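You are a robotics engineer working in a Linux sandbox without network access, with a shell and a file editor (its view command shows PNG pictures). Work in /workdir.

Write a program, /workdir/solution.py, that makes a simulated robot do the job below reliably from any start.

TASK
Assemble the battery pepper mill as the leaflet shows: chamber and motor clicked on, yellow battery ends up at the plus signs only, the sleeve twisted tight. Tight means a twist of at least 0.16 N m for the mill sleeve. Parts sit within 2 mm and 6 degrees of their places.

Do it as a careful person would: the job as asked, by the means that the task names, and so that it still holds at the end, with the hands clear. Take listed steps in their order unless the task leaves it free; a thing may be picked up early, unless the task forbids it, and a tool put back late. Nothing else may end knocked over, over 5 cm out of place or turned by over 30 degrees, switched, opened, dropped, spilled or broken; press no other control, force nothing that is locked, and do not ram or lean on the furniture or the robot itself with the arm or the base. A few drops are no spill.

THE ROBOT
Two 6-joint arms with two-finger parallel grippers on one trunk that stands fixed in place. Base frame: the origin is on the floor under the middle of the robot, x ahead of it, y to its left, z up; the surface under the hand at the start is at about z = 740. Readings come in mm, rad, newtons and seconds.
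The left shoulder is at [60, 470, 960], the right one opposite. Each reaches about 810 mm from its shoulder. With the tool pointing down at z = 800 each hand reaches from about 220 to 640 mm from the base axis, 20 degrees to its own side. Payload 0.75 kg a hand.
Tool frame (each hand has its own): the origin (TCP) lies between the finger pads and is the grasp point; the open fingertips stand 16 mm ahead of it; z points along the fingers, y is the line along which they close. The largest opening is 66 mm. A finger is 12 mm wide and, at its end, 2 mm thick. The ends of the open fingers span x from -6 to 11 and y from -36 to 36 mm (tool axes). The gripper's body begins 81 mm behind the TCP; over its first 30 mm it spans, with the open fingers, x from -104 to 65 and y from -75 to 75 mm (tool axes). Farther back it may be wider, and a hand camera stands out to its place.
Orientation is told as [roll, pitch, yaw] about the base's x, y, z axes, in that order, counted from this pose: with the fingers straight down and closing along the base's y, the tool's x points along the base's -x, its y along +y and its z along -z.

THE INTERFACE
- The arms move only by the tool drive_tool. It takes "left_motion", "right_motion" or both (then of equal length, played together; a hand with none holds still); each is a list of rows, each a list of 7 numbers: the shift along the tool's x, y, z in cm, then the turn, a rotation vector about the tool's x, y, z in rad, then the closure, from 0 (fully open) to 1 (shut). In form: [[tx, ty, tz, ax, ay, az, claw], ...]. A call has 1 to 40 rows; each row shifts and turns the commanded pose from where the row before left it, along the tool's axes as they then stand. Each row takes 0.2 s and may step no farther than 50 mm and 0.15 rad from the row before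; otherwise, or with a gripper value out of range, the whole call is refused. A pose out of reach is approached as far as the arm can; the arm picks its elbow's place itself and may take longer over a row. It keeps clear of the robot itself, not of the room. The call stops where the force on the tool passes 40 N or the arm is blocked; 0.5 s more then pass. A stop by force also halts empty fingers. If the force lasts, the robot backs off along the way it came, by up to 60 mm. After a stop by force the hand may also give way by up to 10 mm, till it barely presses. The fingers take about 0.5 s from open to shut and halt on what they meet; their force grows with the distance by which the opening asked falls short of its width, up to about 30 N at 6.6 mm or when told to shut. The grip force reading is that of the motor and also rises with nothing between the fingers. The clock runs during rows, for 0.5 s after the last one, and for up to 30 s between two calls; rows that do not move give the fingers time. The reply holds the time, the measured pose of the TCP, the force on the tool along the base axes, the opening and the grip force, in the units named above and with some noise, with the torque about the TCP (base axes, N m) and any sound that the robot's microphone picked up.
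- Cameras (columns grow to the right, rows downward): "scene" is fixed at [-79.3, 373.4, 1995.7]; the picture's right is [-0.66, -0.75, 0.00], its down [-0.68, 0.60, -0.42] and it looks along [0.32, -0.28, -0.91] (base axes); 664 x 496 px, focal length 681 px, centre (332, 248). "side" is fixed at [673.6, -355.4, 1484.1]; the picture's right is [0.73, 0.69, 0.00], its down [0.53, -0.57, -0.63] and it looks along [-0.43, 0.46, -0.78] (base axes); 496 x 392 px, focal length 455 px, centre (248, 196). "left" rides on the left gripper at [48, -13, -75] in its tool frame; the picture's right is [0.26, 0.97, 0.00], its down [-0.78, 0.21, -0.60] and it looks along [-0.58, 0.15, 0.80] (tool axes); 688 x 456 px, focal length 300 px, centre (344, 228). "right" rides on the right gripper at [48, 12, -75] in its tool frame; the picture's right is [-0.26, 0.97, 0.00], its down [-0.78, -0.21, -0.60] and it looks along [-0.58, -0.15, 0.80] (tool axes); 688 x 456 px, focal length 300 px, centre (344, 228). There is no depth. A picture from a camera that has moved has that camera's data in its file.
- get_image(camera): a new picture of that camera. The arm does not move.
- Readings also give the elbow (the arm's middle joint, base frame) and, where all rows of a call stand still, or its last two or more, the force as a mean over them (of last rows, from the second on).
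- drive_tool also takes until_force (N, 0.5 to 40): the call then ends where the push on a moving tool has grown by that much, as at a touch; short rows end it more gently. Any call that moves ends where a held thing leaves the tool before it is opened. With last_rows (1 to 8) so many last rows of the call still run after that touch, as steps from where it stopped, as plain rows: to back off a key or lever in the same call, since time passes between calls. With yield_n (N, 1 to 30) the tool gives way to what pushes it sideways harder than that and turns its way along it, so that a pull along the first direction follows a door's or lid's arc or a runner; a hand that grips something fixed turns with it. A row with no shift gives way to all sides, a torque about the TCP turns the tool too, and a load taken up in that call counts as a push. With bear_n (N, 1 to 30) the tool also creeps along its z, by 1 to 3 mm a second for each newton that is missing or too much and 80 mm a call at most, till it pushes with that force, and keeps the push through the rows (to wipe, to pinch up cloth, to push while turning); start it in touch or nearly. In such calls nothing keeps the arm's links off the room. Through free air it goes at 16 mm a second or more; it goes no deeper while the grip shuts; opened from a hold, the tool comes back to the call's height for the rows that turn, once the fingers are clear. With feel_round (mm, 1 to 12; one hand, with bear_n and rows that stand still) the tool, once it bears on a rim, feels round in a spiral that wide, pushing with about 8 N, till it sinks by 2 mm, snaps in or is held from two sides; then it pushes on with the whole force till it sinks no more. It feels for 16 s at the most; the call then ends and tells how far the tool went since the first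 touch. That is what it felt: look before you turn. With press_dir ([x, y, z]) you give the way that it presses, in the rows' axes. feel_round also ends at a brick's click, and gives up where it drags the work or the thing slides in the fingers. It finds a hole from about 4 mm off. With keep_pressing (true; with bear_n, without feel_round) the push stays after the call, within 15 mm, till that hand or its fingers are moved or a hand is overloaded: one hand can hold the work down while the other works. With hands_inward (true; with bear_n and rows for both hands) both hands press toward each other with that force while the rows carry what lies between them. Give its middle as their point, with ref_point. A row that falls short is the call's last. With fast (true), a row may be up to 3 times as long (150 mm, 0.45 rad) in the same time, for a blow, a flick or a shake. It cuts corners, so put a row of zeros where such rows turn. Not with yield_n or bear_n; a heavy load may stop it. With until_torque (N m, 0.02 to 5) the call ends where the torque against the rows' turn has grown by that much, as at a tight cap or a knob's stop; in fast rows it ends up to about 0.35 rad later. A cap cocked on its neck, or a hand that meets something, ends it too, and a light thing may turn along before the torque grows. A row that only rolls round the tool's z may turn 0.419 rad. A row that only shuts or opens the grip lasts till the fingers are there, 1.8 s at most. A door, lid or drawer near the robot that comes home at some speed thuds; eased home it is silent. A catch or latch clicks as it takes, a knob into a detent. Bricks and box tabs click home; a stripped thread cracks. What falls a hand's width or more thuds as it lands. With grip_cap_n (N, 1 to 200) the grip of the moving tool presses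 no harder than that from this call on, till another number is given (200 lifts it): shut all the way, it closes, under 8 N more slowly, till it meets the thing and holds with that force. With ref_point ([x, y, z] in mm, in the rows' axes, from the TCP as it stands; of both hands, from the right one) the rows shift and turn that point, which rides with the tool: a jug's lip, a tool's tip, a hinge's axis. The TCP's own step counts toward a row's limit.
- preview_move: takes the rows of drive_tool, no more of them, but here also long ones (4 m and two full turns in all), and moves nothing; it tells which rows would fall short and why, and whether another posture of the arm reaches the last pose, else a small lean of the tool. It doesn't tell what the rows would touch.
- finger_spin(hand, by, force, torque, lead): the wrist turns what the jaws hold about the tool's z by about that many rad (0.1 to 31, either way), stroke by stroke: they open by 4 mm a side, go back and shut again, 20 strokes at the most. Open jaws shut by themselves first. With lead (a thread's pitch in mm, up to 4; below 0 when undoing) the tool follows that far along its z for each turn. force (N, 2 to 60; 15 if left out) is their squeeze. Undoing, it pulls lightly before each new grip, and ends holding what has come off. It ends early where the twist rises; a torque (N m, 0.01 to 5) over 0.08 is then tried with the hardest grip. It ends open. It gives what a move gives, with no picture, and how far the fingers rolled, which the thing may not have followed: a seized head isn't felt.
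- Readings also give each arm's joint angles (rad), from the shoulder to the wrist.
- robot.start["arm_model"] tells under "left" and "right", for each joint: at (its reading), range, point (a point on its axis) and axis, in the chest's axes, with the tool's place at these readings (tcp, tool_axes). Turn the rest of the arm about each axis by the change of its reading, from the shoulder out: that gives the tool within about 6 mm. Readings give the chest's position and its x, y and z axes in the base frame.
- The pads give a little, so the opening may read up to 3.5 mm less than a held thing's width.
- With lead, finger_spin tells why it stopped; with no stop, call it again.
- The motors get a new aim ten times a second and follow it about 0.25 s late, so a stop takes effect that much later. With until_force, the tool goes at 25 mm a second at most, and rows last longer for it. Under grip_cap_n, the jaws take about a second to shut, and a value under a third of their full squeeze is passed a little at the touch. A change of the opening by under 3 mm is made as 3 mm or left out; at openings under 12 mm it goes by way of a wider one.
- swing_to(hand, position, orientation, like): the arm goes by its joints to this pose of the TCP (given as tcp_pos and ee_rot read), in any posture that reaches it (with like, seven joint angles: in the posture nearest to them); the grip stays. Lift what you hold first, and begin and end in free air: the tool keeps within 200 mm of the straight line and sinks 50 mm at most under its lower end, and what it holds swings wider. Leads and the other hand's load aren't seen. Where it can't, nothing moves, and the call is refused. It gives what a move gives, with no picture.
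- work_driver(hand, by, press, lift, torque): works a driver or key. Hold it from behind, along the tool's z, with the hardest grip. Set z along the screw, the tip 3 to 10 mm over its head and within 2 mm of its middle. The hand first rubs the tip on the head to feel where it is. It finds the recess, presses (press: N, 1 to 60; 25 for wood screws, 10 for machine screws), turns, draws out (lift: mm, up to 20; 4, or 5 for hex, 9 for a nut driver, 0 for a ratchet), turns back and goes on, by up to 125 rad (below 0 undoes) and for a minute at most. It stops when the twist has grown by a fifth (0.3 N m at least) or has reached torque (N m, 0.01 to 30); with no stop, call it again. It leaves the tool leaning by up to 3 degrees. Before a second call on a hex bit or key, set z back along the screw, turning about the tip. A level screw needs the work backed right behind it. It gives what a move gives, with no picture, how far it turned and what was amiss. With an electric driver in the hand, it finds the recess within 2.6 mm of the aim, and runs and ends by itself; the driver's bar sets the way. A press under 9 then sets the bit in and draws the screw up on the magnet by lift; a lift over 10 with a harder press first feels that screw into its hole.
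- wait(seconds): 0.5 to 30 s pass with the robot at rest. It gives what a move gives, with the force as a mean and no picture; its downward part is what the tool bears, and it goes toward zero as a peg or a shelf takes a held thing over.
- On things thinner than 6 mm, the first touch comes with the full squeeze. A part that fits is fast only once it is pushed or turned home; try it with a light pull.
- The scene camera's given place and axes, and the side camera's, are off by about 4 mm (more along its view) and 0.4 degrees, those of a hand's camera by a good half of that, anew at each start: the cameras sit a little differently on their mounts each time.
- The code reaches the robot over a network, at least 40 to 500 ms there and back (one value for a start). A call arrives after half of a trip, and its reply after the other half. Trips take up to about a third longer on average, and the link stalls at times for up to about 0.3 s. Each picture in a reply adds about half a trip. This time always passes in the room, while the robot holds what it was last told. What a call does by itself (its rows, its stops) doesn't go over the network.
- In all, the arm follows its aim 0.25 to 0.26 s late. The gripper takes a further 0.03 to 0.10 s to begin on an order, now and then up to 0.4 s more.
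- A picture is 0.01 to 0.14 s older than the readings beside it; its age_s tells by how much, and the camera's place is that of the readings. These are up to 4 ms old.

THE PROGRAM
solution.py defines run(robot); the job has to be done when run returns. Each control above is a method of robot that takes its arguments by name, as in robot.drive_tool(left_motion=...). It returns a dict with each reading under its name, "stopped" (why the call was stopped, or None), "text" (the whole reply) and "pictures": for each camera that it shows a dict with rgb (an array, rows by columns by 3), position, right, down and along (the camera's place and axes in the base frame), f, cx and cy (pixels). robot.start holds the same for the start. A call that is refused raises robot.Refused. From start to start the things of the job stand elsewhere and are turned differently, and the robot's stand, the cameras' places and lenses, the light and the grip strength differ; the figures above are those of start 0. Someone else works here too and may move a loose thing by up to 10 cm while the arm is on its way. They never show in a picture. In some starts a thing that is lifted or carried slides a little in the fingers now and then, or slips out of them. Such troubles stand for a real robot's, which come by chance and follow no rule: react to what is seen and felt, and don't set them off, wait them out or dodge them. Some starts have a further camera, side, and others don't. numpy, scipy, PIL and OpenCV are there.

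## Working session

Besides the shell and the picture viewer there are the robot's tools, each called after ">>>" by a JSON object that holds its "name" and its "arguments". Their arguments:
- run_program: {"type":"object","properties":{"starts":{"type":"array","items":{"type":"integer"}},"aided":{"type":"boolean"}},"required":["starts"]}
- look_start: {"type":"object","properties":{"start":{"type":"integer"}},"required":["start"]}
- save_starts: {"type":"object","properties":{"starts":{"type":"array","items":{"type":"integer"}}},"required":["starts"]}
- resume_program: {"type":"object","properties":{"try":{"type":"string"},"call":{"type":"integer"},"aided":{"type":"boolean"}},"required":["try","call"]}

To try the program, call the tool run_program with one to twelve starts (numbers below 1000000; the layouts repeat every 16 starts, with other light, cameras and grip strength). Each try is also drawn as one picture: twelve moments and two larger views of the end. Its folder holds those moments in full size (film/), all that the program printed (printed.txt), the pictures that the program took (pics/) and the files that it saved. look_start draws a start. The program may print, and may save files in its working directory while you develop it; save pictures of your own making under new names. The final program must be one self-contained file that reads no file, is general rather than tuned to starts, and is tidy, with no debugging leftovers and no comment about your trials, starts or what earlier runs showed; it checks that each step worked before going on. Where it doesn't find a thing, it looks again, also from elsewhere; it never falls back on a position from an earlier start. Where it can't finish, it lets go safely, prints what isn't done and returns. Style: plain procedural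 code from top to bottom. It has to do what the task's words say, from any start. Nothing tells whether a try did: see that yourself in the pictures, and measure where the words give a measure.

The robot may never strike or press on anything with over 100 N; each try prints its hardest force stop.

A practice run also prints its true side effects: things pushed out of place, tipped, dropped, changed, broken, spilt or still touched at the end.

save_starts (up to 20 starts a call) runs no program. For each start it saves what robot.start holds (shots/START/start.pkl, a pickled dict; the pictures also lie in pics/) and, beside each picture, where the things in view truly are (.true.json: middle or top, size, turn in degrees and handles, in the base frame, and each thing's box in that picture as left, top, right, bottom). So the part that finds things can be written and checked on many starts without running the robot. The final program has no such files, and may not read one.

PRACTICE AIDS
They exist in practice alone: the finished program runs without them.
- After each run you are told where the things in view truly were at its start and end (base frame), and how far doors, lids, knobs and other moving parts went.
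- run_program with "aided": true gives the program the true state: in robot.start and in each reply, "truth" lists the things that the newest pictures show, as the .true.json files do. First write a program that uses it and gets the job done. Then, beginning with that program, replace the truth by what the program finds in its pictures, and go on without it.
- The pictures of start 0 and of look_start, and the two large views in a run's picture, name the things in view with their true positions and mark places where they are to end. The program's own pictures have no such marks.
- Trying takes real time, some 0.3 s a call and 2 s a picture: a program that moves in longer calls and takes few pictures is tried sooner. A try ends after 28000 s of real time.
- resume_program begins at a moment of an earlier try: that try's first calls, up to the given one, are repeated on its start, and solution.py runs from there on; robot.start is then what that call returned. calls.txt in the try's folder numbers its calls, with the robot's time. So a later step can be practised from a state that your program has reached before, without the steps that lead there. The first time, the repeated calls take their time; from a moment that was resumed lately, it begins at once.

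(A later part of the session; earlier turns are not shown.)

>>> {"name": "run_program", "arguments": {"starts": [176,178,180,181,182,183,184,186,191,190], "aided": true}}

```text
start 176: the program ran to its end; ended at 1582 s after 1120 calls; force stops 0; side effects: none; picture: runs/036_start176/film.png
truly, at the start (base frame, mm): mill foot middle [371.0, 133.0, 760.0], turned -82.0 degrees; burr ring middle [425.0, 332.0, 758.0], turned 138.0 degrees; burr shaft middle [440.0, 98.0, 769.0], turned -61.0 degrees; battery middle [305.0, -5.0, 757.0], turned -95.0 degrees; battery middle [301.0, -51.0, 757.0], turned -95.0 degrees; battery middle [296.0, -97.0, 757.0], turned -95.0 degrees; battery middle [292.0, -143.0, 757.0], turned -95.0 degrees; pepper chamber middle [394.0, 264.0, 772.0], turned -75.0 degrees; motor unit middle [269.0, 162.0, 764.0], turned 60.0 degrees; mill sleeve middle [430.0, -88.0, 776.0], turned -155.0 degrees; grinder parts board middle [343.0, 349.0, 745.0], turned -109.0 degrees; battery parts board middle [348.0, -78.0, 749.0], turned -95.0 degrees; leaflet middle [635.0, 142.0, 873.0], turned -87.0 degrees; milk chocolate middle [295.0, -355.0, 748.0], turned -87.0 degrees; mint chocolate middle [220.0, -355.0, 748.0], turned -93.0 degrees; marshmallow pack middle [380.0, -352.0, 752.0], turned -94.0 degrees
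truly, at the end (base frame, mm): mill foot middle [365.0, 101.0, 760.0], turned -106.0 degrees; burr ring middle [366.0, 101.0, 773.0], turned 55.0 degrees; burr shaft middle [366.0, 101.0, 794.0], turned -95.0 degrees; battery middle [375.0, 93.0, 906.0], turned -132.0 degrees; battery middle [354.0, 108.0, 906.0], turned 97.0 degrees; battery middle [374.0, 111.0, 906.0], turned -114.0 degrees; battery middle [358.0, 91.0, 906.0], turned -127.0 degrees; pepper chamber middle [365.0, 101.0, 797.0], turned -113.0 degrees; motor unit middle [365.0, 101.0, 865.0], turned 6.0 degrees; mill sleeve middle [365.0, 101.0, 896.0], turned 68.0 degrees; milk chocolate middle [295.0, -355.0, 748.0], turned -87.0 degrees; grinder parts board middle [343.0, 349.0, 745.0], turned -109.0 degrees; marshmallow pack middle [380.0, -352.0, 752.0], turned -94.0 degrees; mint chocolate middle [220.0, -355.0, 748.0], turned -93.0 degrees; brown pizza box left front ear middle [259.0, -452.0, 741.0], turned to -0.0 degrees (shut 90.0, open 0.0); brown pizza box left side middle [368.0, -452.0, 741.0], turned to 0.0 degrees (shut 90.0, open 0.0)
truly, parts that move: brown pizza box left front ear turns from 90 (shut) to 0 (open) degrees: -0 at the start, -0 to -0 on the way, -0 at the end; brown pizza box left side turns from 90 (shut) to 0 (open) degrees: 0 at the start, 0 to 0 on the way, 0 at the end; brown pizza box left back ear turns from 90 (shut) to 0 (open) degrees: 0 at the start, 0 to 0 on the way, 0 at the end
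[]

start 178: the program ran to its end; ended at 1778 s after 1122 calls; force stops 0; side effects: none; picture: runs/036_start178/film.png
truly, at the start (base frame, mm): mill foot middle [396.0, 43.0, 760.0], turned -83.0 degrees; burr ring middle [448.0, 393.0, 748.0], turned -153.0 degrees; burr shaft middle [358.0, 170.0, 779.0], turned -133.0 degrees; battery middle [358.0, -65.0, 757.0], turned -97.0 degrees; battery middle [353.0, -110.0, 757.0], turned -97.0 degrees; battery middle [347.0, -156.0, 757.0], turned -97.0 degrees; battery middle [341.0, -202.0, 757.0], turned -97.0 degrees; pepper chamber middle [462.0, 206.0, 772.0], turned -66.0 degrees; motor unit middle [349.0, 230.0, 774.0], turned 132.0 degrees; mill sleeve middle [469.0, -198.0, 776.0], turned 78.0 degrees; grinder parts board middle [390.0, 254.0, 745.0], turned -88.0 degrees; battery parts board middle [399.0, -139.0, 749.0], turned -97.0 degrees; leaflet middle [669.0, 91.0, 873.0], turned -92.0 degrees; milk chocolate middle [345.0, -405.0, 748.0], turned -87.0 degrees; mint chocolate middle [270.0, -405.0, 748.0], turned -93.0 degrees; marshmallow pack middle [430.0, -403.0, 752.0], turned -94.0 degrees
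truly, at the end (base frame, mm): mill foot middle [303.0, 61.0, 760.0], turned -45.0 degrees; burr ring middle [303.0, 61.0, 773.0], turned 163.0 degrees; burr shaft middle [303.0, 61.0, 794.0], turned -144.0 degrees; battery middle [293.0, 54.0, 906.0], turned -164.0 degrees; battery middle [309.0, 51.0, 906.0], turned 45.0 degrees; battery middle [314.0, 67.0, 906.0], turned -171.0 degrees; battery middle [297.0, 71.0, 906.0], turned 32.0 degrees; pepper chamber middle [303.0, 61.0, 797.0], turned -97.0 degrees; motor unit middle [303.0, 61.0, 865.0], turned -105.0 degrees; mill sleeve middle [305.0, 6.0, 766.0], turned -70.0 degrees; mint chocolate middle [270.0, -405.0, 748.0], turned -93.0 degrees; milk chocolate middle [345.0, -405.0, 748.0], turned -87.0 degrees; grinder parts board middle [390.0, 254.0, 745.0], turned -88.0 degrees; marshmallow pack middle [430.0, -403.0, 752.0], turned -94.0 degrees; brown pizza box left front ear middle [308.0, -502.0, 741.0], turned to -0.0 degrees (shut 90.0, open 0.0); brown pizza box left side middle [418.0, -502.0, 741.0], turned to 0.0 degrees (shut 90.0, open 0.0)
truly, parts that move: brown pizza box left front ear turns from 90 (shut) to 0 (open) degrees: -0 at the start, -0 to -0 on the way, -0 at the end; brown pizza box left side turns from 90 (shut) to 0 (open) degrees: 0 at the start, 0 to 0 on the way, 0 at the end; brown pizza box left back ear turns from 90 (shut) to 0 (open) degrees: 0 at the start, 0 to 0 on the way, 0 at the end; brown pizza box left lid wing turns from 90 (shut) to 0 (open) degrees: 0 at the start, 0 to 0 on the way, 0 at the end; brown pizza box back wall turns from 90 (shut) to 0 (open) degrees: -0 at the start, -0 to -0 on the way, -0 at the end
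['put on the sleeve', 'twist the sleeve tight']

start 180: the program ran to its end; ended at 1639 s after 1253 calls; force stops 0; side effects: mill motor on the floor; picture: runs/036_start180/film.png
truly, at the start (base frame, mm): mill foot middle [507.0, 113.0, 760.0], turned -80.0 degrees; burr ring middle [548.0, 344.0, 758.0], turned 60.0 degrees; burr shaft middle [604.0, 186.0, 769.0], turned -69.0 degrees; battery middle [455.0, -36.0, 757.0], turned -90.0 degrees; battery middle [455.0, -82.0, 757.0], turned -90.0 degrees; battery middle [455.0, -128.0, 757.0], turned -90.0 degrees; battery middle [455.0, -174.0, 757.0], turned -90.0 degrees; pepper chamber middle [493.0, 397.0, 772.0], turned -56.0 degrees; motor unit middle [358.0, 396.0, 770.0], turned 158.0 degrees; mill sleeve middle [597.0, -70.0, 776.0], turned -152.0 degrees; grinder parts board middle [490.0, 333.0, 745.0], turned -103.0 degrees; battery parts board middle [505.0, -105.0, 749.0], turned -90.0 degrees; leaflet middle [788.0, 107.0, 873.0], turned -95.0 degrees; mint chocolate middle [370.0, -355.0, 748.0], turned -93.0 degrees
truly, at the end (base frame, mm): mill foot middle [315.0, 61.0, 760.0], turned -170.0 degrees; burr ring middle [315.0, 62.0, 773.0], turned 10.0 degrees; burr shaft middle [315.0, 61.0, 794.0], turned -157.0 degrees; battery middle [455.0, -36.0, 757.0], turned -90.0 degrees; battery middle [455.0, -82.0, 757.0], turned -90.0 degrees; battery middle [455.0, -128.0, 757.0], turned -90.0 degrees; battery middle [455.0, -174.0, 757.0], turned -90.0 degrees; pepper chamber middle [315.0, 61.0, 797.0], turned -116.0 degrees; motor unit middle [-311.0, 876.0, 24.0], turned 120.0 degrees; mill sleeve middle [597.0, -70.0, 776.0], turned -152.0 degrees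; mint chocolate middle [370.0, -355.0, 748.0], turned -93.0 degrees; milk chocolate middle [445.0, -355.0, 748.0], turned -87.0 degrees; brown pizza box left front ear middle [409.0, -452.0, 741.0], turned to -0.0 degrees (shut 90.0, open 0.0); grinder parts board middle [490.0, 333.0, 745.0], turned -103.0 degrees; marshmallow pack middle [530.0, -352.0, 752.0], turned -94.0 degrees; brown pizza box inner wall middle [356.0, -555.0, 741.0], turned to 0.0 degrees (shut 90.0, open 0.0)
truly, parts that move: brown pizza box left front ear turns from 90 (shut) to 0 (open) degrees: -0 at the start, -0 to -0 on the way, -0 at the end; brown pizza box inner wall turns from 90 (shut) to 0 (open) degrees: 0 at the start, 0 to 0 on the way, 0 at the end; brown pizza box wall top turns from 90 (shut) to 0 (open) degrees: -0 at the start, -0 to -0 on the way, -0 at the end; brown pizza box left side turns from 90 (shut) to 0 (open) degrees: 0 at the start, 0 to 0 on the way, 0 at the end; brown pizza box front wall turns from 90 (shut) to 0 (open) degrees: -0 at the start, -0 to -0 on the way, -0 at the end
['put on the motor', 'put on the battery', 'put on the battery', 'put on the battery', 'put on the battery', 'put on the sleeve', 'twist the sleeve tight']

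start 181: the program ran to its end; ended at 1628 s after 1066 calls; force stops 0; side effects: none; picture: runs/036_start181/film.png
truly, at the start (base frame, mm): mill foot middle [497.0, 46.0, 760.0], turned -96.0 degrees; burr ring middle [499.0, 119.0, 748.0], turned 58.0 degrees; burr shaft middle [543.0, 137.0, 769.0], turned -171.0 degrees; battery middle [405.0, -84.0, 757.0], turned -97.0 degrees; battery middle [399.0, -129.0, 757.0], turned -97.0 degrees; battery middle [394.0, -175.0, 757.0], turned -97.0 degrees; battery middle [388.0, -220.0, 757.0], turned -97.0 degrees; pepper chamber middle [562.0, 257.0, 769.0], turned -143.0 degrees; motor unit middle [367.0, 404.0, 764.0], turned 105.0 degrees; mill sleeve middle [528.0, -158.0, 776.0], turned -142.0 degrees; grinder parts board middle [450.0, 266.0, 745.0], turned -92.0 degrees; battery parts board middle [446.0, -158.0, 749.0], turned -97.0 degrees; mint chocolate middle [320.0, -405.0, 748.0], turned -93.0 degrees; milk chocolate middle [395.0, -405.0, 748.0], turned -87.0 degrees; marshmallow pack middle [480.0, -403.0, 752.0], turned -94.0 degrees; leaflet middle [741.0, 50.0, 873.0], turned -89.0 degrees
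truly, at the end (base frame, mm): mill foot middle [320.0, 58.0, 760.0], turned 171.0 degrees; battery middle [332.0, 57.0, 906.0], turned 113.0 degrees; battery middle [307.0, 59.0, 906.0], turned 108.0 degrees; battery middle [320.0, 45.0, 906.0], turned -51.0 degrees; battery middle [321.0, 70.0, 906.0], turned -79.0 degrees; pepper chamber middle [320.0, 58.0, 797.0], turned 41.0 degrees; motor unit middle [320.0, 58.0, 865.0], turned 41.0 degrees; mill sleeve middle [320.0, 58.0, 896.0], turned 38.0 degrees; mint chocolate middle [320.0, -405.0, 748.0], turned -93.0 degrees; milk chocolate middle [395.0, -405.0, 748.0], turned -87.0 degrees; grinder parts board middle [450.0, 266.0, 745.0], turned -92.0 degrees; brown pizza box left front ear middle [358.0, -502.0, 741.0], turned to -0.0 degrees (shut 90.0, open 0.0); marshmallow pack middle [480.0, -403.0, 752.0], turned -94.0 degrees; battery parts board middle [444.0, -164.0, 749.0], turned -95.0 degrees; brown pizza box left side middle [468.0, -502.0, 741.0], turned to 0.0 degrees (shut 90.0, open 0.0); brown pizza box inner wall middle [306.0, -605.0, 741.0], turned to 0.0 degrees (shut 90.0, open 0.0)
truly, parts that move: brown pizza box left front ear turns from 90 (shut) to 0 (open) degrees: -0 at the start, -0 to -0 on the way, -0 at the end; brown pizza box left side turns from 90 (shut) to 0 (open) degrees: 0 at the start, 0 to 0 on the way, 0 at the end; brown pizza box inner wall turns from 90 (shut) to 0 (open) degrees: 0 at the start, 0 to 0 on the way, 0 at the end
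[]

start 182: the program ran to its end; ended at 2660 s after 1560 calls; force stops 0; side effects: none; picture: runs/036_start182/film.png
truly, at the start (base frame, mm): mill foot middle [370.0, 78.0, 760.0], turned -77.0 degrees; burr ring middle [453.0, 443.0, 753.0], turned -145.0 degrees; burr shaft middle [495.0, 181.0, 769.0], turned 114.0 degrees; battery middle [305.0, -37.0, 757.0], turned -90.0 degrees; battery middle [305.0, -83.0, 757.0], turned -90.0 degrees; battery middle [305.0, -129.0, 757.0], turned -90.0 degrees; battery middle [305.0, -175.0, 757.0], turned -90.0 degrees; pepper chamber middle [421.0, 324.0, 772.0], turned -120.0 degrees; motor unit middle [371.0, 208.0, 770.0], turned -100.0 degrees; mill sleeve middle [453.0, -123.0, 776.0], turned 177.0 degrees; battery parts board middle [355.0, -105.0, 749.0], turned -90.0 degrees; grinder parts board middle [379.0, 342.0, 745.0], turned -94.0 degrees; leaflet middle [643.0, 116.0, 873.0], turned -96.0 degrees; marshmallow pack middle [380.0, -353.0, 752.0], turned -94.0 degrees; milk chocolate middle [295.0, -355.0, 748.0], turned -87.0 degrees; cracker pack middle [480.0, -337.0, 751.0], turned -88.0 degrees
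truly, at the end (base frame, mm): mill foot middle [366.0, 83.0, 760.0], turned -101.0 degrees; burr ring middle [367.0, 84.0, 773.0], turned 75.0 degrees; burr shaft middle [367.0, 84.0, 794.0], turned 71.0 degrees; battery middle [376.0, 92.0, 906.0], turned -34.0 degrees; battery middle [359.0, 74.0, 906.0], turned -36.0 degrees; battery middle [357.0, 91.0, 906.0], turned 50.0 degrees; battery middle [376.0, 75.0, 906.0], turned 113.0 degrees; pepper chamber middle [366.0, 83.0, 797.0], turned -165.0 degrees; motor unit middle [366.0, 83.0, 865.0], turned 5.0 degrees; mill sleeve middle [366.0, 83.0, 896.0], turned 36.0 degrees; milk chocolate middle [295.0, -355.0, 748.0], turned -87.0 degrees; mint chocolate middle [220.0, -355.0, 748.0], turned -93.0 degrees; marshmallow pack middle [380.0, -353.0, 752.0], turned -94.0 degrees; grinder parts board middle [379.0, 342.0, 745.0], turned -94.0 degrees; brown pizza box left front ear middle [258.0, -452.0, 741.0], turned to -0.0 degrees (shut 90.0, open 0.0); brown pizza box left side middle [368.0, -452.0, 741.0], turned to 0.0 degrees (shut 90.0, open 0.0)
truly, parts that move: brown pizza box left front ear turns from 90 (shut) to 0 (open) degrees: -0 at the start, -0 to -0 on the way, -0 at the end; brown pizza box left side turns from 90 (shut) to 0 (open) degrees: 0 at the start, 0 to 0 on the way, 0 at the end; brown pizza box left back ear turns from 90 (shut) to 0 (open) degrees: 0 at the start, 0 to 0 on the way, 0 at the end; brown pizza box left lid wing turns from 90 (shut) to 0 (open) degrees: 0 at the start, 0 to 0 on the way, 0 at the end; brown pizza box front wall turns from 90 (shut) to 0 (open) degrees: -0 at the start, -0 to -0 on the way, -0 at the end
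[]

start 183: the program ran to its end; ended at 1913 s after 1076 calls; force stops 0; side effects: none; picture: runs/036_start183/film.png
truly, at the start (base frame, mm): mill foot middle [427.0, -9.0, 760.0], turned -122.0 degrees; burr ring middle [302.0, 98.0, 753.0], turned -60.0 degrees; burr shaft middle [488.0, -36.0, 769.0], turned -67.0 degrees; battery middle [356.0, -174.0, 757.0], turned -96.0 degrees; battery middle [351.0, -219.0, 757.0], turned -96.0 degrees; battery middle [346.0, -265.0, 757.0], turned -96.0 degrees; battery middle [341.0, -311.0, 757.0], turned -96.0 degrees; pepper chamber middle [524.0, 139.0, 769.0], turned -21.0 degrees; motor unit middle [344.0, 286.0, 764.0], turned 118.0 degrees; mill sleeve middle [497.0, -253.0, 775.0], turned 149.0 degrees; grinder parts board middle [400.0, 174.0, 745.0], turned -76.0 degrees; battery parts board middle [398.0, -247.0, 749.0], turned -96.0 degrees; leaflet middle [685.0, -68.0, 873.0], turned -90.0 degrees; milk chocolate middle [345.0, -505.0, 748.0], turned -87.0 degrees; mint chocolate middle [270.0, -505.0, 748.0], turned -93.0 degrees
truly, at the end (base frame, mm): mill foot middle [386.0, 108.0, 770.0], turned 152.0 degrees; burr ring middle [386.0, 108.0, 783.0], turned -38.0 degrees; burr shaft middle [386.0, 108.0, 804.0], turned -23.0 degrees; battery middle [378.0, 116.0, 916.0], turned 32.0 degrees; battery middle [379.0, 99.0, 916.0], turned -75.0 degrees; battery middle [395.0, 99.0, 916.0], turned 79.0 degrees; battery middle [395.0, 116.0, 916.0], turned -74.0 degrees; pepper chamber middle [386.0, 108.0, 807.0], turned 4.0 degrees; motor unit middle [386.0, 108.0, 875.0], turned 1.0 degrees; mill sleeve middle [386.0, 108.0, 906.0], turned 20.0 degrees; battery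 parts board middle [397.0, -252.0, 749.0], turned -95.0 degrees; mint chocolate middle [270.0, -505.0, 748.0], turned -93.0 degrees; milk chocolate middle [345.0, -505.0, 748.0], turned -87.0 degrees; grinder parts board middle [400.0, 174.0, 745.0], turned -76.0 degrees; marshmallow pack middle [430.0, -503.0, 752.0], turned -94.0 degrees; brown pizza box left front ear middle [308.0, -602.0, 741.0], turned to -0.0 degrees (shut 90.0, open 0.0)
truly, parts that move: brown pizza box left front ear turns from 90 (shut) to 0 (open) degrees: -0 at the start, -0 to -0 on the way, -0 at the end; brown pizza box left side turns from 90 (shut) to 0 (open) degrees: 0 at the start, 0 to 0 on the way, 0 at the end; brown pizza box left back ear turns from 90 (shut) to 0 (open) degrees: 0 at the start, 0 to 0 on the way, 0 at the end
[]

start 184: the program ran to its end; ended at 2385 s after 1641 calls; force stops 0; side effects: none; picture: runs/036_start184/film.png
truly, at the start (base frame, mm): mill foot middle [409.0, 75.0, 760.0], turned -82.0 degrees; burr ring middle [403.0, 251.0, 758.0], turned -153.0 degrees; burr shaft middle [262.0, 200.0, 769.0], turned -120.0 degrees; battery middle [356.0, -27.0, 757.0], turned -95.0 degrees; battery middle [352.0, -73.0, 757.0], turned -95.0 degrees; battery middle [347.0, -119.0, 757.0], turned -95.0 degrees; battery middle [343.0, -165.0, 757.0], turned -95.0 degrees; pepper chamber middle [522.0, 234.0, 767.0], turned 14.0 degrees; motor unit middle [510.0, 328.0, 770.0], turned 65.0 degrees; mill sleeve middle [490.0, -125.0, 776.0], turned 140.0 degrees; grinder parts board middle [398.0, 318.0, 745.0], turned -87.0 degrees; battery parts board middle [399.0, -100.0, 749.0], turned -95.0 degrees; leaflet middle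 [698.0, 130.0, 873.0], turned -87.0 degrees; milk chocolate middle [345.0, -355.0, 748.0], turned -87.0 degrees; marshmallow pack middle [430.0, -353.0, 752.0], turned -94.0 degrees; mint chocolate middle [270.0, -355.0, 748.0], turned -93.0 degrees
truly, at the end (base frame, mm): mill foot middle [314.0, 112.0, 760.0], turned -120.0 degrees; burr ring middle [315.0, 112.0, 773.0], turned -92.0 degrees; burr shaft middle [315.0, 112.0, 794.0], turned -106.0 degrees; battery middle [326.0, 111.0, 906.0], turned -96.0 degrees; battery middle [314.0, 99.0, 906.0], turned 37.0 degrees; battery middle [302.0, 112.0, 906.0], turned -95.0 degrees; battery middle [315.0, 124.0, 906.0], turned 25.0 degrees; pepper chamber middle [314.0, 112.0, 796.0], turned -159.0 degrees; motor unit middle [314.0, 112.0, 865.0], turned 130.0 degrees; mill sleeve middle [314.0, 112.0, 896.0], turned -31.0 degrees; mint chocolate middle [270.0, -355.0, 748.0], turned -93.0 degrees; milk chocolate middle [345.0, -355.0, 748.0], turned -87.0 degrees; grinder parts board middle [398.0, 318.0, 745.0], turned -87.0 degrees; marshmallow pack middle [430.0, -353.0, 752.0], turned -94.0 degrees; brown pizza box left front ear middle [308.0, -452.0, 741.0], turned to -0.0 degrees (shut 90.0, open 0.0); brown pizza box left side middle [418.0, -452.0, 741.0], turned to 0.0 degrees (shut 90.0, open 0.0)
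truly, parts that move: brown pizza box left front ear turns from 90 (shut) to 0 (open) degrees: -0 at the start, -0 to -0 on the way, -0 at the end; brown pizza box left side turns from 90 (shut) to 0 (open) degrees: 0 at the start, 0 to 0 on the way, 0 at the end; brown pizza box left back ear turns from 90 (shut) to 0 (open) degrees: 0 at the start, 0 to 0 on the way, 0 at the end; brown pizza box front wall turns from 90 (shut) to 0 (open) degrees: -0 at the start, -0 to -0 on the way, -0 at the end; brown pizza box inner wall turns from 90 (shut) to 0 (open) degrees: 0 at the start, 0 to 0 on the way, 0 at the end; brown pizza box wall top turns from 90 (shut) to 0 (open) degrees: -0 at the start, -0 to -0 on the way, -0 at the end
[]

start 186: the program ran to its end; ended at 1674 s after 1146 calls; force stops 0; side effects: none; picture: runs/036_start186/film.png
truly, at the start (base frame, mm): mill foot middle [380.0, 166.0, 760.0], turned -89.0 degrees; burr ring middle [292.0, 149.0, 748.0], turned 61.0 degrees; burr shaft middle [294.0, 228.0, 769.0], turned -64.0 degrees; battery middle [350.0, 34.0, 757.0], turned -119.0 degrees; battery middle [328.0, -6.0, 757.0], turned -119.0 degrees; battery middle [306.0, -47.0, 757.0], turned -119.0 degrees; battery middle [284.0, -87.0, 757.0], turned -119.0 degrees; pepper chamber middle [317.0, 308.0, 772.0], turned -118.0 degrees; motor unit middle [366.0, 433.0, 772.0], turned -40.0 degrees; mill sleeve middle [395.0, -55.0, 776.0], turned -165.0 degrees; battery parts board middle [361.0, -50.0, 749.0], turned -119.0 degrees; grinder parts board middle [339.0, 364.0, 745.0], turned -92.0 degrees; marshmallow pack middle [380.0, -303.0, 752.0], turned -94.0 degrees; leaflet middle [650.0, 195.0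, 873.0], turned -81.0 degrees; milk chocolate middle [295.0, -305.0, 748.0], turned -87.0 degrees; cracker pack middle [480.0, -287.0, 751.0], turned -88.0 degrees
truly, at the end (base frame, mm): mill foot middle [375.0, 150.0, 760.0], turned -109.0 degrees; burr ring middle [375.0, 149.0, 773.0], turned 113.0 degrees; burr shaft middle [375.0, 149.0, 794.0], turned -85.0 degrees; battery middle [383.0, 139.0, 906.0], turned -134.0 degrees; battery middle [385.0, 158.0, 906.0], turned -64.0 degrees; battery middle [366.0, 159.0, 906.0], turned -72.0 degrees; battery middle [366.0, 142.0, 906.0], turned 84.0 degrees; pepper chamber middle [375.0, 150.0, 797.0], turned -130.0 degrees; motor unit middle [375.0, 150.0, 865.0], turned 84.0 degrees; mill sleeve middle [375.0, 150.0, 896.0], turned -42.0 degrees; milk chocolate middle [295.0, -305.0, 748.0], turned -87.0 degrees; grinder parts board middle [339.0, 364.0, 745.0], turned -92.0 degrees; marshmallow pack middle [380.0, -303.0, 752.0], turned -94.0 degrees; mint chocolate middle [220.0, -305.0, 748.0], turned -93.0 degrees; brown pizza box left front ear middle [258.0, -402.0, 741.0], turned to -0.0 degrees (shut 90.0, open 0.0); brown pizza box left side middle [368.0, -402.0, 741.0], turned to 0.0 degrees (shut 90.0, open 0.0)
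truly, parts that move: brown pizza box left side turns from 90 (shut) to 0 (open) degrees: 0 at the start, 0 to 0 on the way, 0 at the end; brown pizza box front wall turns from 90 (shut) to 0 (open) degrees: -0 at the start, -0 to -0 on the way, -0 at the end; brown pizza box left front ear turns from 90 (shut) to 0 (open) degrees: -0 at the start, -0 to -0 on the way, -0 at the end; brown pizza box left back ear turns from 90 (shut) to 0 (open) degrees: 0 at the start, 0 to 0 on the way, 0 at the end; brown pizza box left lid wing turns from 90 (shut) to 0 (open) degrees: 0 at the start, 0 to 0 on the way, 0 at the end
[]

start 191: the program ran to its end; ended at 1491 s after 1057 calls; force stops 0; side effects: none; picture: runs/036_start191/film.png
truly, at the start (base frame, mm): mill foot middle [491.0, 138.0, 760.0], turned -91.0 degrees; burr ring middle [350.0, 362.0, 753.0], turned -105.0 degrees; burr shaft middle [323.0, 93.0, 769.0], turned -147.0 degrees; battery middle [428.0, 47.0, 757.0], turned -94.0 degrees; battery middle [425.0, 1.0, 757.0], turned -94.0 degrees; battery middle [422.0, -45.0, 757.0], turned -94.0 degrees; battery middle [419.0, -90.0, 757.0], turned -94.0 degrees; pepper chamber middle [540.0, 271.0, 772.0], turned 24.0 degrees; motor unit middle [332.0, 237.0, 764.0], turned -115.0 degrees; mill sleeve middle [523.0, -27.0, 823.0], turned -94.0 degrees; battery parts board middle [474.0, -24.0, 749.0], turned -94.0 degrees; grinder parts board middle [461.0, 347.0, 745.0], turned -107.0 degrees; mint chocolate middle [320.0, -305.0, 748.0], turned -93.0 degrees; milk chocolate middle [395.0, -305.0, 748.0], turned -87.0 degrees; marshmallow pack middle [480.0, -303.0, 752.0], turned -94.0 degrees; cracker pack middle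 [580.0, -287.0, 751.0], turned -88.0 degrees
truly, at the end (base frame, mm): mill foot middle [290.0, 153.0, 760.0], turned 117.0 degrees; burr ring middle [291.0, 153.0, 773.0], turned -50.0 degrees; burr shaft middle [291.0, 152.0, 794.0], turned -169.0 degrees; battery middle [297.0, 164.0, 906.0], turned -132.0 degrees; battery middle [284.0, 142.0, 906.0], turned -118.0 degrees; battery middle [280.0, 160.0, 906.0], turned -63.0 degrees; battery middle [301.0, 146.0, 906.0], turned -44.0 degrees; pepper chamber middle [290.0, 153.0, 797.0], turned -9.0 degrees; motor unit middle [290.0, 153.0, 865.0], turned -77.0 degrees; mill sleeve middle [290.0, 153.0, 896.0], turned 36.0 degrees; mint chocolate middle [320.0, -305.0, 748.0], turned -93.0 degrees; brown pizza box left front ear middle [358.0, -402.0, 741.0], turned to -0.0 degrees (shut 90.0, open 0.0); milk chocolate middle [395.0, -305.0, 748.0], turned -87.0 degrees; grinder parts board middle [461.0, 347.0, 745.0], turned -107.0 degrees; brown pizza box inner wall middle [306.0, -505.0, 741.0], turned to 0.0 degrees (shut 90.0, open 0.0); brown pizza box wall top middle [333.0, -505.0, 741.0], turned to -0.0 degrees (shut 90.0, open 0.0)
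truly, parts that move: brown pizza box left front ear turns from 90 (shut) to 0 (open) degrees: -0 at the start, -0 to -0 on the way, -0 at the end; brown pizza box inner wall turns from 90 (shut) to 0 (open) degrees: 0 at the start, 0 to 0 on the way, 0 at the end; brown pizza box wall top turns from 90 (shut) to 0 (open) degrees: -0 at the start, -0 to -0 on the way, -0 at the end; brown pizza box left side turns from 90 (shut) to 0 (open) degrees: 0 at the start, 0 to 0 on the way, 0 at the end; brown pizza box front wall turns from 90 (shut) to 0 (open) degrees: -0 at the start, -0 to -0 on the way, -0 at the end; brown pizza box left back ear turns from 90 (shut) to 0 (open) degrees: 0 at the start, 0 to 0 on the way, 0 at the end
[]

start 190: the program ran to its end; ended at 1637 s after 1065 calls; force stops 0; side effects: none; picture: runs/036_start190/film.png
truly, at the start (base frame, mm): mill foot middle [408.0, 88.0, 760.0], turned -70.0 degrees; burr ring middle [535.0, 301.0, 748.0], turned 40.0 degrees; burr shaft middle [498.0, 71.0, 769.0], turned -93.0 degrees; battery middle [373.0, -75.0, 757.0], turned -99.0 degrees; battery middle [366.0, -120.0, 757.0], turned -99.0 degrees; battery middle [358.0, -166.0, 757.0], turned -99.0 degrees; battery middle [351.0, -211.0, 757.0], turned -99.0 degrees; pepper chamber middle [463.0, 305.0, 772.0], turned 47.0 degrees; motor unit middle [329.0, 90.0, 764.0], turned 29.0 degrees; mill sleeve middle [441.0, -208.0, 776.0], turned -130.0 degrees; battery parts board middle [412.0, -151.0, 749.0], turned -99.0 degrees; grinder parts board middle [419.0, 295.0, 745.0], turned -83.0 degrees; milk chocolate middle [345.0, -405.0, 748.0], turned -87.0 degrees; mint chocolate middle [270.0, -405.0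, 748.0], turned -93.0 degrees; marshmallow pack middle [430.0, -403.0, 752.0], turned -94.0 degrees; leaflet middle [701.0, 29.0, 873.0], turned -96.0 degrees
truly, at the end (base frame, mm): mill foot middle [422.0, 107.0, 760.0], turned -95.0 degrees; burr ring middle [422.0, 107.0, 773.0], turned -4.0 degrees; burr shaft middle [422.0, 107.0, 794.0], turned -148.0 degrees; battery middle [423.0, 119.0, 906.0], turned 90.0 degrees; battery middle [409.0, 107.0, 906.0], turned -135.0 degrees; battery middle [435.0, 107.0, 906.0], turned -87.0 degrees; pepper chamber middle [422.0, 107.0, 797.0], turned 12.0 degrees; motor unit middle [422.0, 107.0, 865.0], turned -45.0 degrees; mill sleeve middle [422.0, 107.0, 896.0], turned 5.0 degrees; mint chocolate middle [270.0, -405.0, 748.0], turned -93.0 degrees; milk chocolate middle [345.0, -405.0, 748.0], turned -87.0 degrees; marshmallow pack middle [430.0, -403.0, 752.0], turned -94.0 degrees; grinder parts board middle [419.0, 295.0, 745.0], turned -83.0 degrees; brown pizza box left front ear middle [308.0, -502.0, 741.0], turned to -0.0 degrees (shut 90.0, open 0.0); brown pizza box left side middle [418.0, -502.0, 741.0], turned to 0.0 degrees (shut 90.0, open 0.0); battery parts board middle [409.0, -157.0, 749.0], turned -98.0 degrees
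truly, parts that move: brown pizza box left front ear turns from 90 (shut) to 0 (open) degrees: -0 at the start, -0 to -0 on the way, -0 at the end; brown pizza box left side turns from 90 (shut) to 0 (open) degrees: 0 at the start, 0 to 0 on the way, 0 at the end
[]
```

```bash
cd /workdir && cat > dev/tr.sh <<'EOF'
#!/bin/bash
for d in runs/$1_*; do echo "== ${d#*start}"; grep -E "^[0-9]+ s:|Error|Not done|DEV twist|DEV detour|DEV rel|heard: (thud|pop|crack)|DEV holder" $d/log.txt | sed -E "s/\('[a-z ]+', /(/g" | cut -c1-${W:-170} | head -${N:-24}; done
EOF
chmod +x dev/tr.sh; dev/tr.sh 036
```

```text
== 176
584 s: the left hand finds no way to bring the motor to the mill
DEV detour 0.8332234282763313 left [365. 315. 776.] motor
DEV rel before [(-84.0, 797.0), (85.0, 865.0), (-34.0, 899.0)] 119.0
DEV rel held [(-107.0, 796.0), (62.0, 864.0), (147.0, 896.0)] 275.0
DEV holder [ 0.   1.2 74.8] 0.7555107164240464
DEV twist -0.03 [0.   0.22 0.26 0.28 0.35 0.39 0.37 0.34 0.26 0.24 0.17 0.16 0.16 0.25 0.41 0.29 0.17 0.15 0.15 0.16] [ 4.9 -5.7 25.4] 
DEV rel after [(-113.0, 797.0), (6.0, 865.0), (68.0, 896.0)] 298.0
== 178
576 s: the motor is not where it was taken to be
1446 s: the sleeve is not held as it should be
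1455 s: the right hand was stopped: stopped in row 9 (right hand): the held thing left the tool; the commanded pose is now the measured one
DEV detour 0.0 None None sleeve
1596 s: there is no way to take the sleeve to its place
DEV detour 0.0 None None sleeve
1621 s: there is no way to take the sleeve to its place
DEV detour 0.0 None None sleeve
1640 s: there is no way to take the sleeve to its place
DEV detour 0.0 None None sleeve
1658 s: there is no way to take the sleeve to its place
DEV detour 0.0 None None sleeve
1680 s: there is no way to take the sleeve to its place
DEV detour 0.0 None None sleeve
1704 s: there is no way to take the sleeve to its place
DEV detour 0.0 None None sleeve
1725 s: there is no way to take the sleeve to its place
DEV detour 0.0 None None sleeve
1743 s: there is no way to take the sleeve to its place
DEV detour 0.0 None None sleeve
1763 s: there is no way to take the sleeve to its place
Not done: put on the sleeve, twist the sleeve tight
== 180
   #178 wait {'seconds': 0.5}: heard: thud
539 s: the motor is not where it was taken to be
632 s: not to be seen: motor
742 s: not to be seen: motor
852 s: not to be seen: motor
960 s: not to be seen: motor
1069 s: not to be seen: motor
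1176 s: not to be seen: motor
1284 s: not to be seen: motor
1404 s: not to be seen: motor
1518 s: not to be seen: motor
1623 s: not to be seen: motor
Not done: put on the motor, put on the battery, put on the battery, put on the battery, put on the battery, put on the sleeve, twist the sleeve tight
== 181
DEV rel before [(66.0, 797.0), (119.0, 865.0), (-64.0, 899.0)] 183.0
DEV rel held [(43.0, 796.0), (97.0, 864.0), (118.0, 896.0)] 339.0
DEV holder [-0.2  0.9 73.8] 1.0
DEV twist 0.01 [0.   0.11 0.22 0.22 0.25 0.29 0.28 0.26 0.09 0.07 0.12 0.14 0.22 0.3  0.28 0.19 0.08 0.17 0.19 0.31] [ 0.4 -0.2 22.5] 
DEV rel after [(41.0, 797.0), (41.0, 865.0), (38.0, 896.0)] 3.0
== 182
1173 s: the battery stops 35 mm over its place
1236 s: the battery stops 35 mm over its place
1298 s: the battery stops 35 mm over its place
DEV detour 0.2643129452564834 right [ 485. -225.  747.] battery
1705 s: the sleeve is not held as it should be
1730 s: the mill is not where it was taken to be
1888 s: the mill is not where it was taken to be
2044 s: the sleeve is not held as it should be
2087 s: the sleeve is not where it was taken to be
DEV rel before [(-140.0, 797.0), (64.0, 865.0), (-85.0, 899.0)] 149.0
DEV rel held [(-162.0, 796.0), (42.0, 864.0), (96.0, 896.0)] 306.0
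DEV holder [ 0.5  1.3 76.9] 0.8321245326526635
   #1488 drive_tool {}: heard: pop
DEV twist -0.01 [0.   0.24 0.32 0.35 0.36 0.35 0.31 0.18 0.35 0.34 0.04 0.17 0.41 0.4  0.38 0.5  0.52 0.44 0.22 0.2 ] [ 1.  -1.8 13. ] heard: pop
DEV rel after [(-165.0, 797.0), (5.0, 865.0), (36.0, 896.0)] 329.0
== 183
DEV rel before [(31.0, 807.0), (85.0, 875.0), (-77.0, 909.0)] 162.0
DEV rel held [(8.0, 806.0), (61.0, 874.0), (103.0, 906.0)] 318.0
DEV holder [ 0.2  0.5 73.8] 0.7568038253691765
DEV twist 0.01 [0.   0.15 0.21 0.17 0.19 0.19 0.19 0.22 0.14 0.15 0.1  0.13 0.1  0.16 0.13 0.16 0.18 0.09 0.12 0.09] [-3.5  4.  15.2] 
DEV rel after [(4.0, 807.0), (1.0, 875.0), (20.0, 906.0)] 341.0
== 184
242 s: the burr ring is not seen where it lay a moment ago
260 s: the burr ring is not where it was taken to be
722 s: the motor is not where it was taken to be
DEV detour 0.005215286848609835 left [485.  75. 766.] motor
1360 s: the battery stops 35 mm over its place
1421 s: the battery stops 34 mm over its place
1476 s: the battery stops 35 mm over its place
1625 s: the battery stops 35 mm over its place
DEV detour 0.0014865812674931657 left [470. 180. 747.] battery
DEV rel before [(-126.0, 797.0), (-104.0, 865.0), (-86.0, 899.0)] 342.0
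DEV rel held [(-148.0, 796.0), (-127.0, 864.0), (93.0, 896.0)] 140.0
DEV holder [-0.6  0.1 73.9] 0.9665323600690481
DEV twist -0.0 [0.   0.15 0.09 0.16 0.1  0.12 0.11 0.12 0.11 0.14 0.12 0.1  0.11 0.11 0.11 0.12 0.15 0.1  0.15 0.16] [ 2.9 -2.9 21.1] 
DEV rel after [(-154.0, 797.0), (171.0, 865.0), (9.0, 896.0)] 162.0
2170 s: the sleeve does not feel tight yet
DEV rel before [(-154.0, 797.0), (171.0, 865.0), (9.0, 896.0)] 162.0
DEV rel held [(-154.0, 796.0), (171.0, 864.0), (9.0, 896.0)] 162.0
DEV holder [-0.6  0.7 77.1] 0.9712282814671587
   #1597 drive_tool {}: heard: pop
DEV twist 0.0 [0.   0.26 0.22 0.14 0.07 0.15 0.43 0.28 0.22 0.18 0.12 0.2  0.33 0.4  0.69] [ 3.1 -3.5 18.1] heard: pop
DEV rel after [(-159.0, 796.0), (130.0, 865.0), (-31.0, 896.0)] 161.0
== 186
148 s: the foot is not where it was taken to be
DEV rel before [(-107.0, 797.0), (156.0, 865.0), (-151.0, 899.0)] 307.0
DEV rel held [(-126.0, 796.0), (137.0, 864.0), (33.0, 896.0)] 104.0
DEV holder [-0.2 -0.  75.3] 0.4015113714528523
DEV twist -0.0 [0.   0.15 0.17 0.2  0.21 0.22 0.2  0.1  0.14 0.11 0.12 0.08 0.14 0.23 0.24 0.19 0.11 0.17 0.24 0.19] [ 0.5 -1.6 19.5] 
DEV rel after [(-130.0, 797.0), (84.0, 865.0), (-42.0, 896.0)] 126.0
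== 190
DEV rel before [(37.0, 797.0), (26.0, 865.0), (-104.0, 899.0)] 130.0
DEV rel held [(13.0, 796.0), (2.0, 864.0), (77.0, 896.0)] 285.0
DEV holder [-1.1  0.4 74.2] 0.583972460098307
DEV twist 0.0 [0.   0.16 0.2  0.27 0.26 0.33 0.32 0.38 0.26 0.23 0.15 0.09 0.12 0.12 0.13 0.23 0.28 0.24 0.18 0.09] [ 0.2 -0.9 18.7] 
DEV rel after [(12.0, 797.0), (-45.0, 865.0), (5.0, 896.0)] 310.0
== 191
DEV rel before [(13.0, 797.0), (-6.0, 865.0), (-73.0, 899.0)] 67.0
DEV rel held [(-9.0, 796.0), (-28.0, 864.0), (109.0, 896.0)] 223.0
DEV holder [ 0.3 -0.1 73.9] 0.5937090758162861
DEV twist 0.01 [0.   0.12 0.05 0.22 0.26 0.3  0.25 0.14 0.1  0.1  0.14 0.1  0.19 0.28 0.32 0.26 0.13 0.11 0.11 0.15] [-2.9  4.4 13.5] 
DEV rel after [(-9.0, 797.0), (-77.0, 865.0), (36.0, 896.0)] 247.0
```

```bash
cd /workdir && ls && ls runs 2>/dev/null | tail -15; ls -d */ | head -30; wc -l dev/src/*.py; cat dev/lg.sh dev/tr.sh
```

```text
dev
pics
runs
shots
solution.py
start0
035_start154
035_start156
035_start159
035_start160
035_start162
036_start176
036_start178
036_start180
036_start181
036_start182
036_start183
036_start184
036_start186
036_start190
036_start191
dev/
pics/
runs/
shots/
start0/
    97 dev/src/a_head.py
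    90 dev/src/b_kin.py
   135 dev/src/c_move.py
   109 dev/src/d_cam.py
   151 dev/src/d_shape.py
   148 dev/src/e_cal.py
   208 dev/src/f_fit.py
   224 dev/src/g_find.py
   175 dev/src/h_plan.py
    82 dev/src/i_look.py
   232 dev/src/j_grip.py
   264 dev/src/k_pick.py
   229 dev/src/l_place.py
   103 dev/src/m_twist.py
   113 dev/src/n_search.py
    90 dev/src/o_main.py
    56 dev/src/z_dev.py
  2506 total
#!/bin/bash
# lg.sh RUN [from-regex] [lines] : compact log
f=$(ls -d runs/$1*)/log.txt
sed -E 's/np\.(float|int)(32|64)//g; s/\(\(([0-9.]+)\)/(\1/g' $f | grep -vE "${X:-^DEV (fit|glide|centre|press)}" | awk -v p="${2:-.}" '$0~p{s=1} s' | head -${3:-60} | cut -c1-${W:-200}
#!/bin/bash
for d in runs/$1_*; do echo "== ${d#*start}"; grep -E "^[0-9]+ s:|Error|Not done|DEV twist|DEV detour|DEV rel|heard: (thud|pop|crack)|DEV holder" $d/log.txt | sed -E "s/\('[a-z ]+', /(/g" | cut -c1-${W:-170} | head -${N:-24}; done
```

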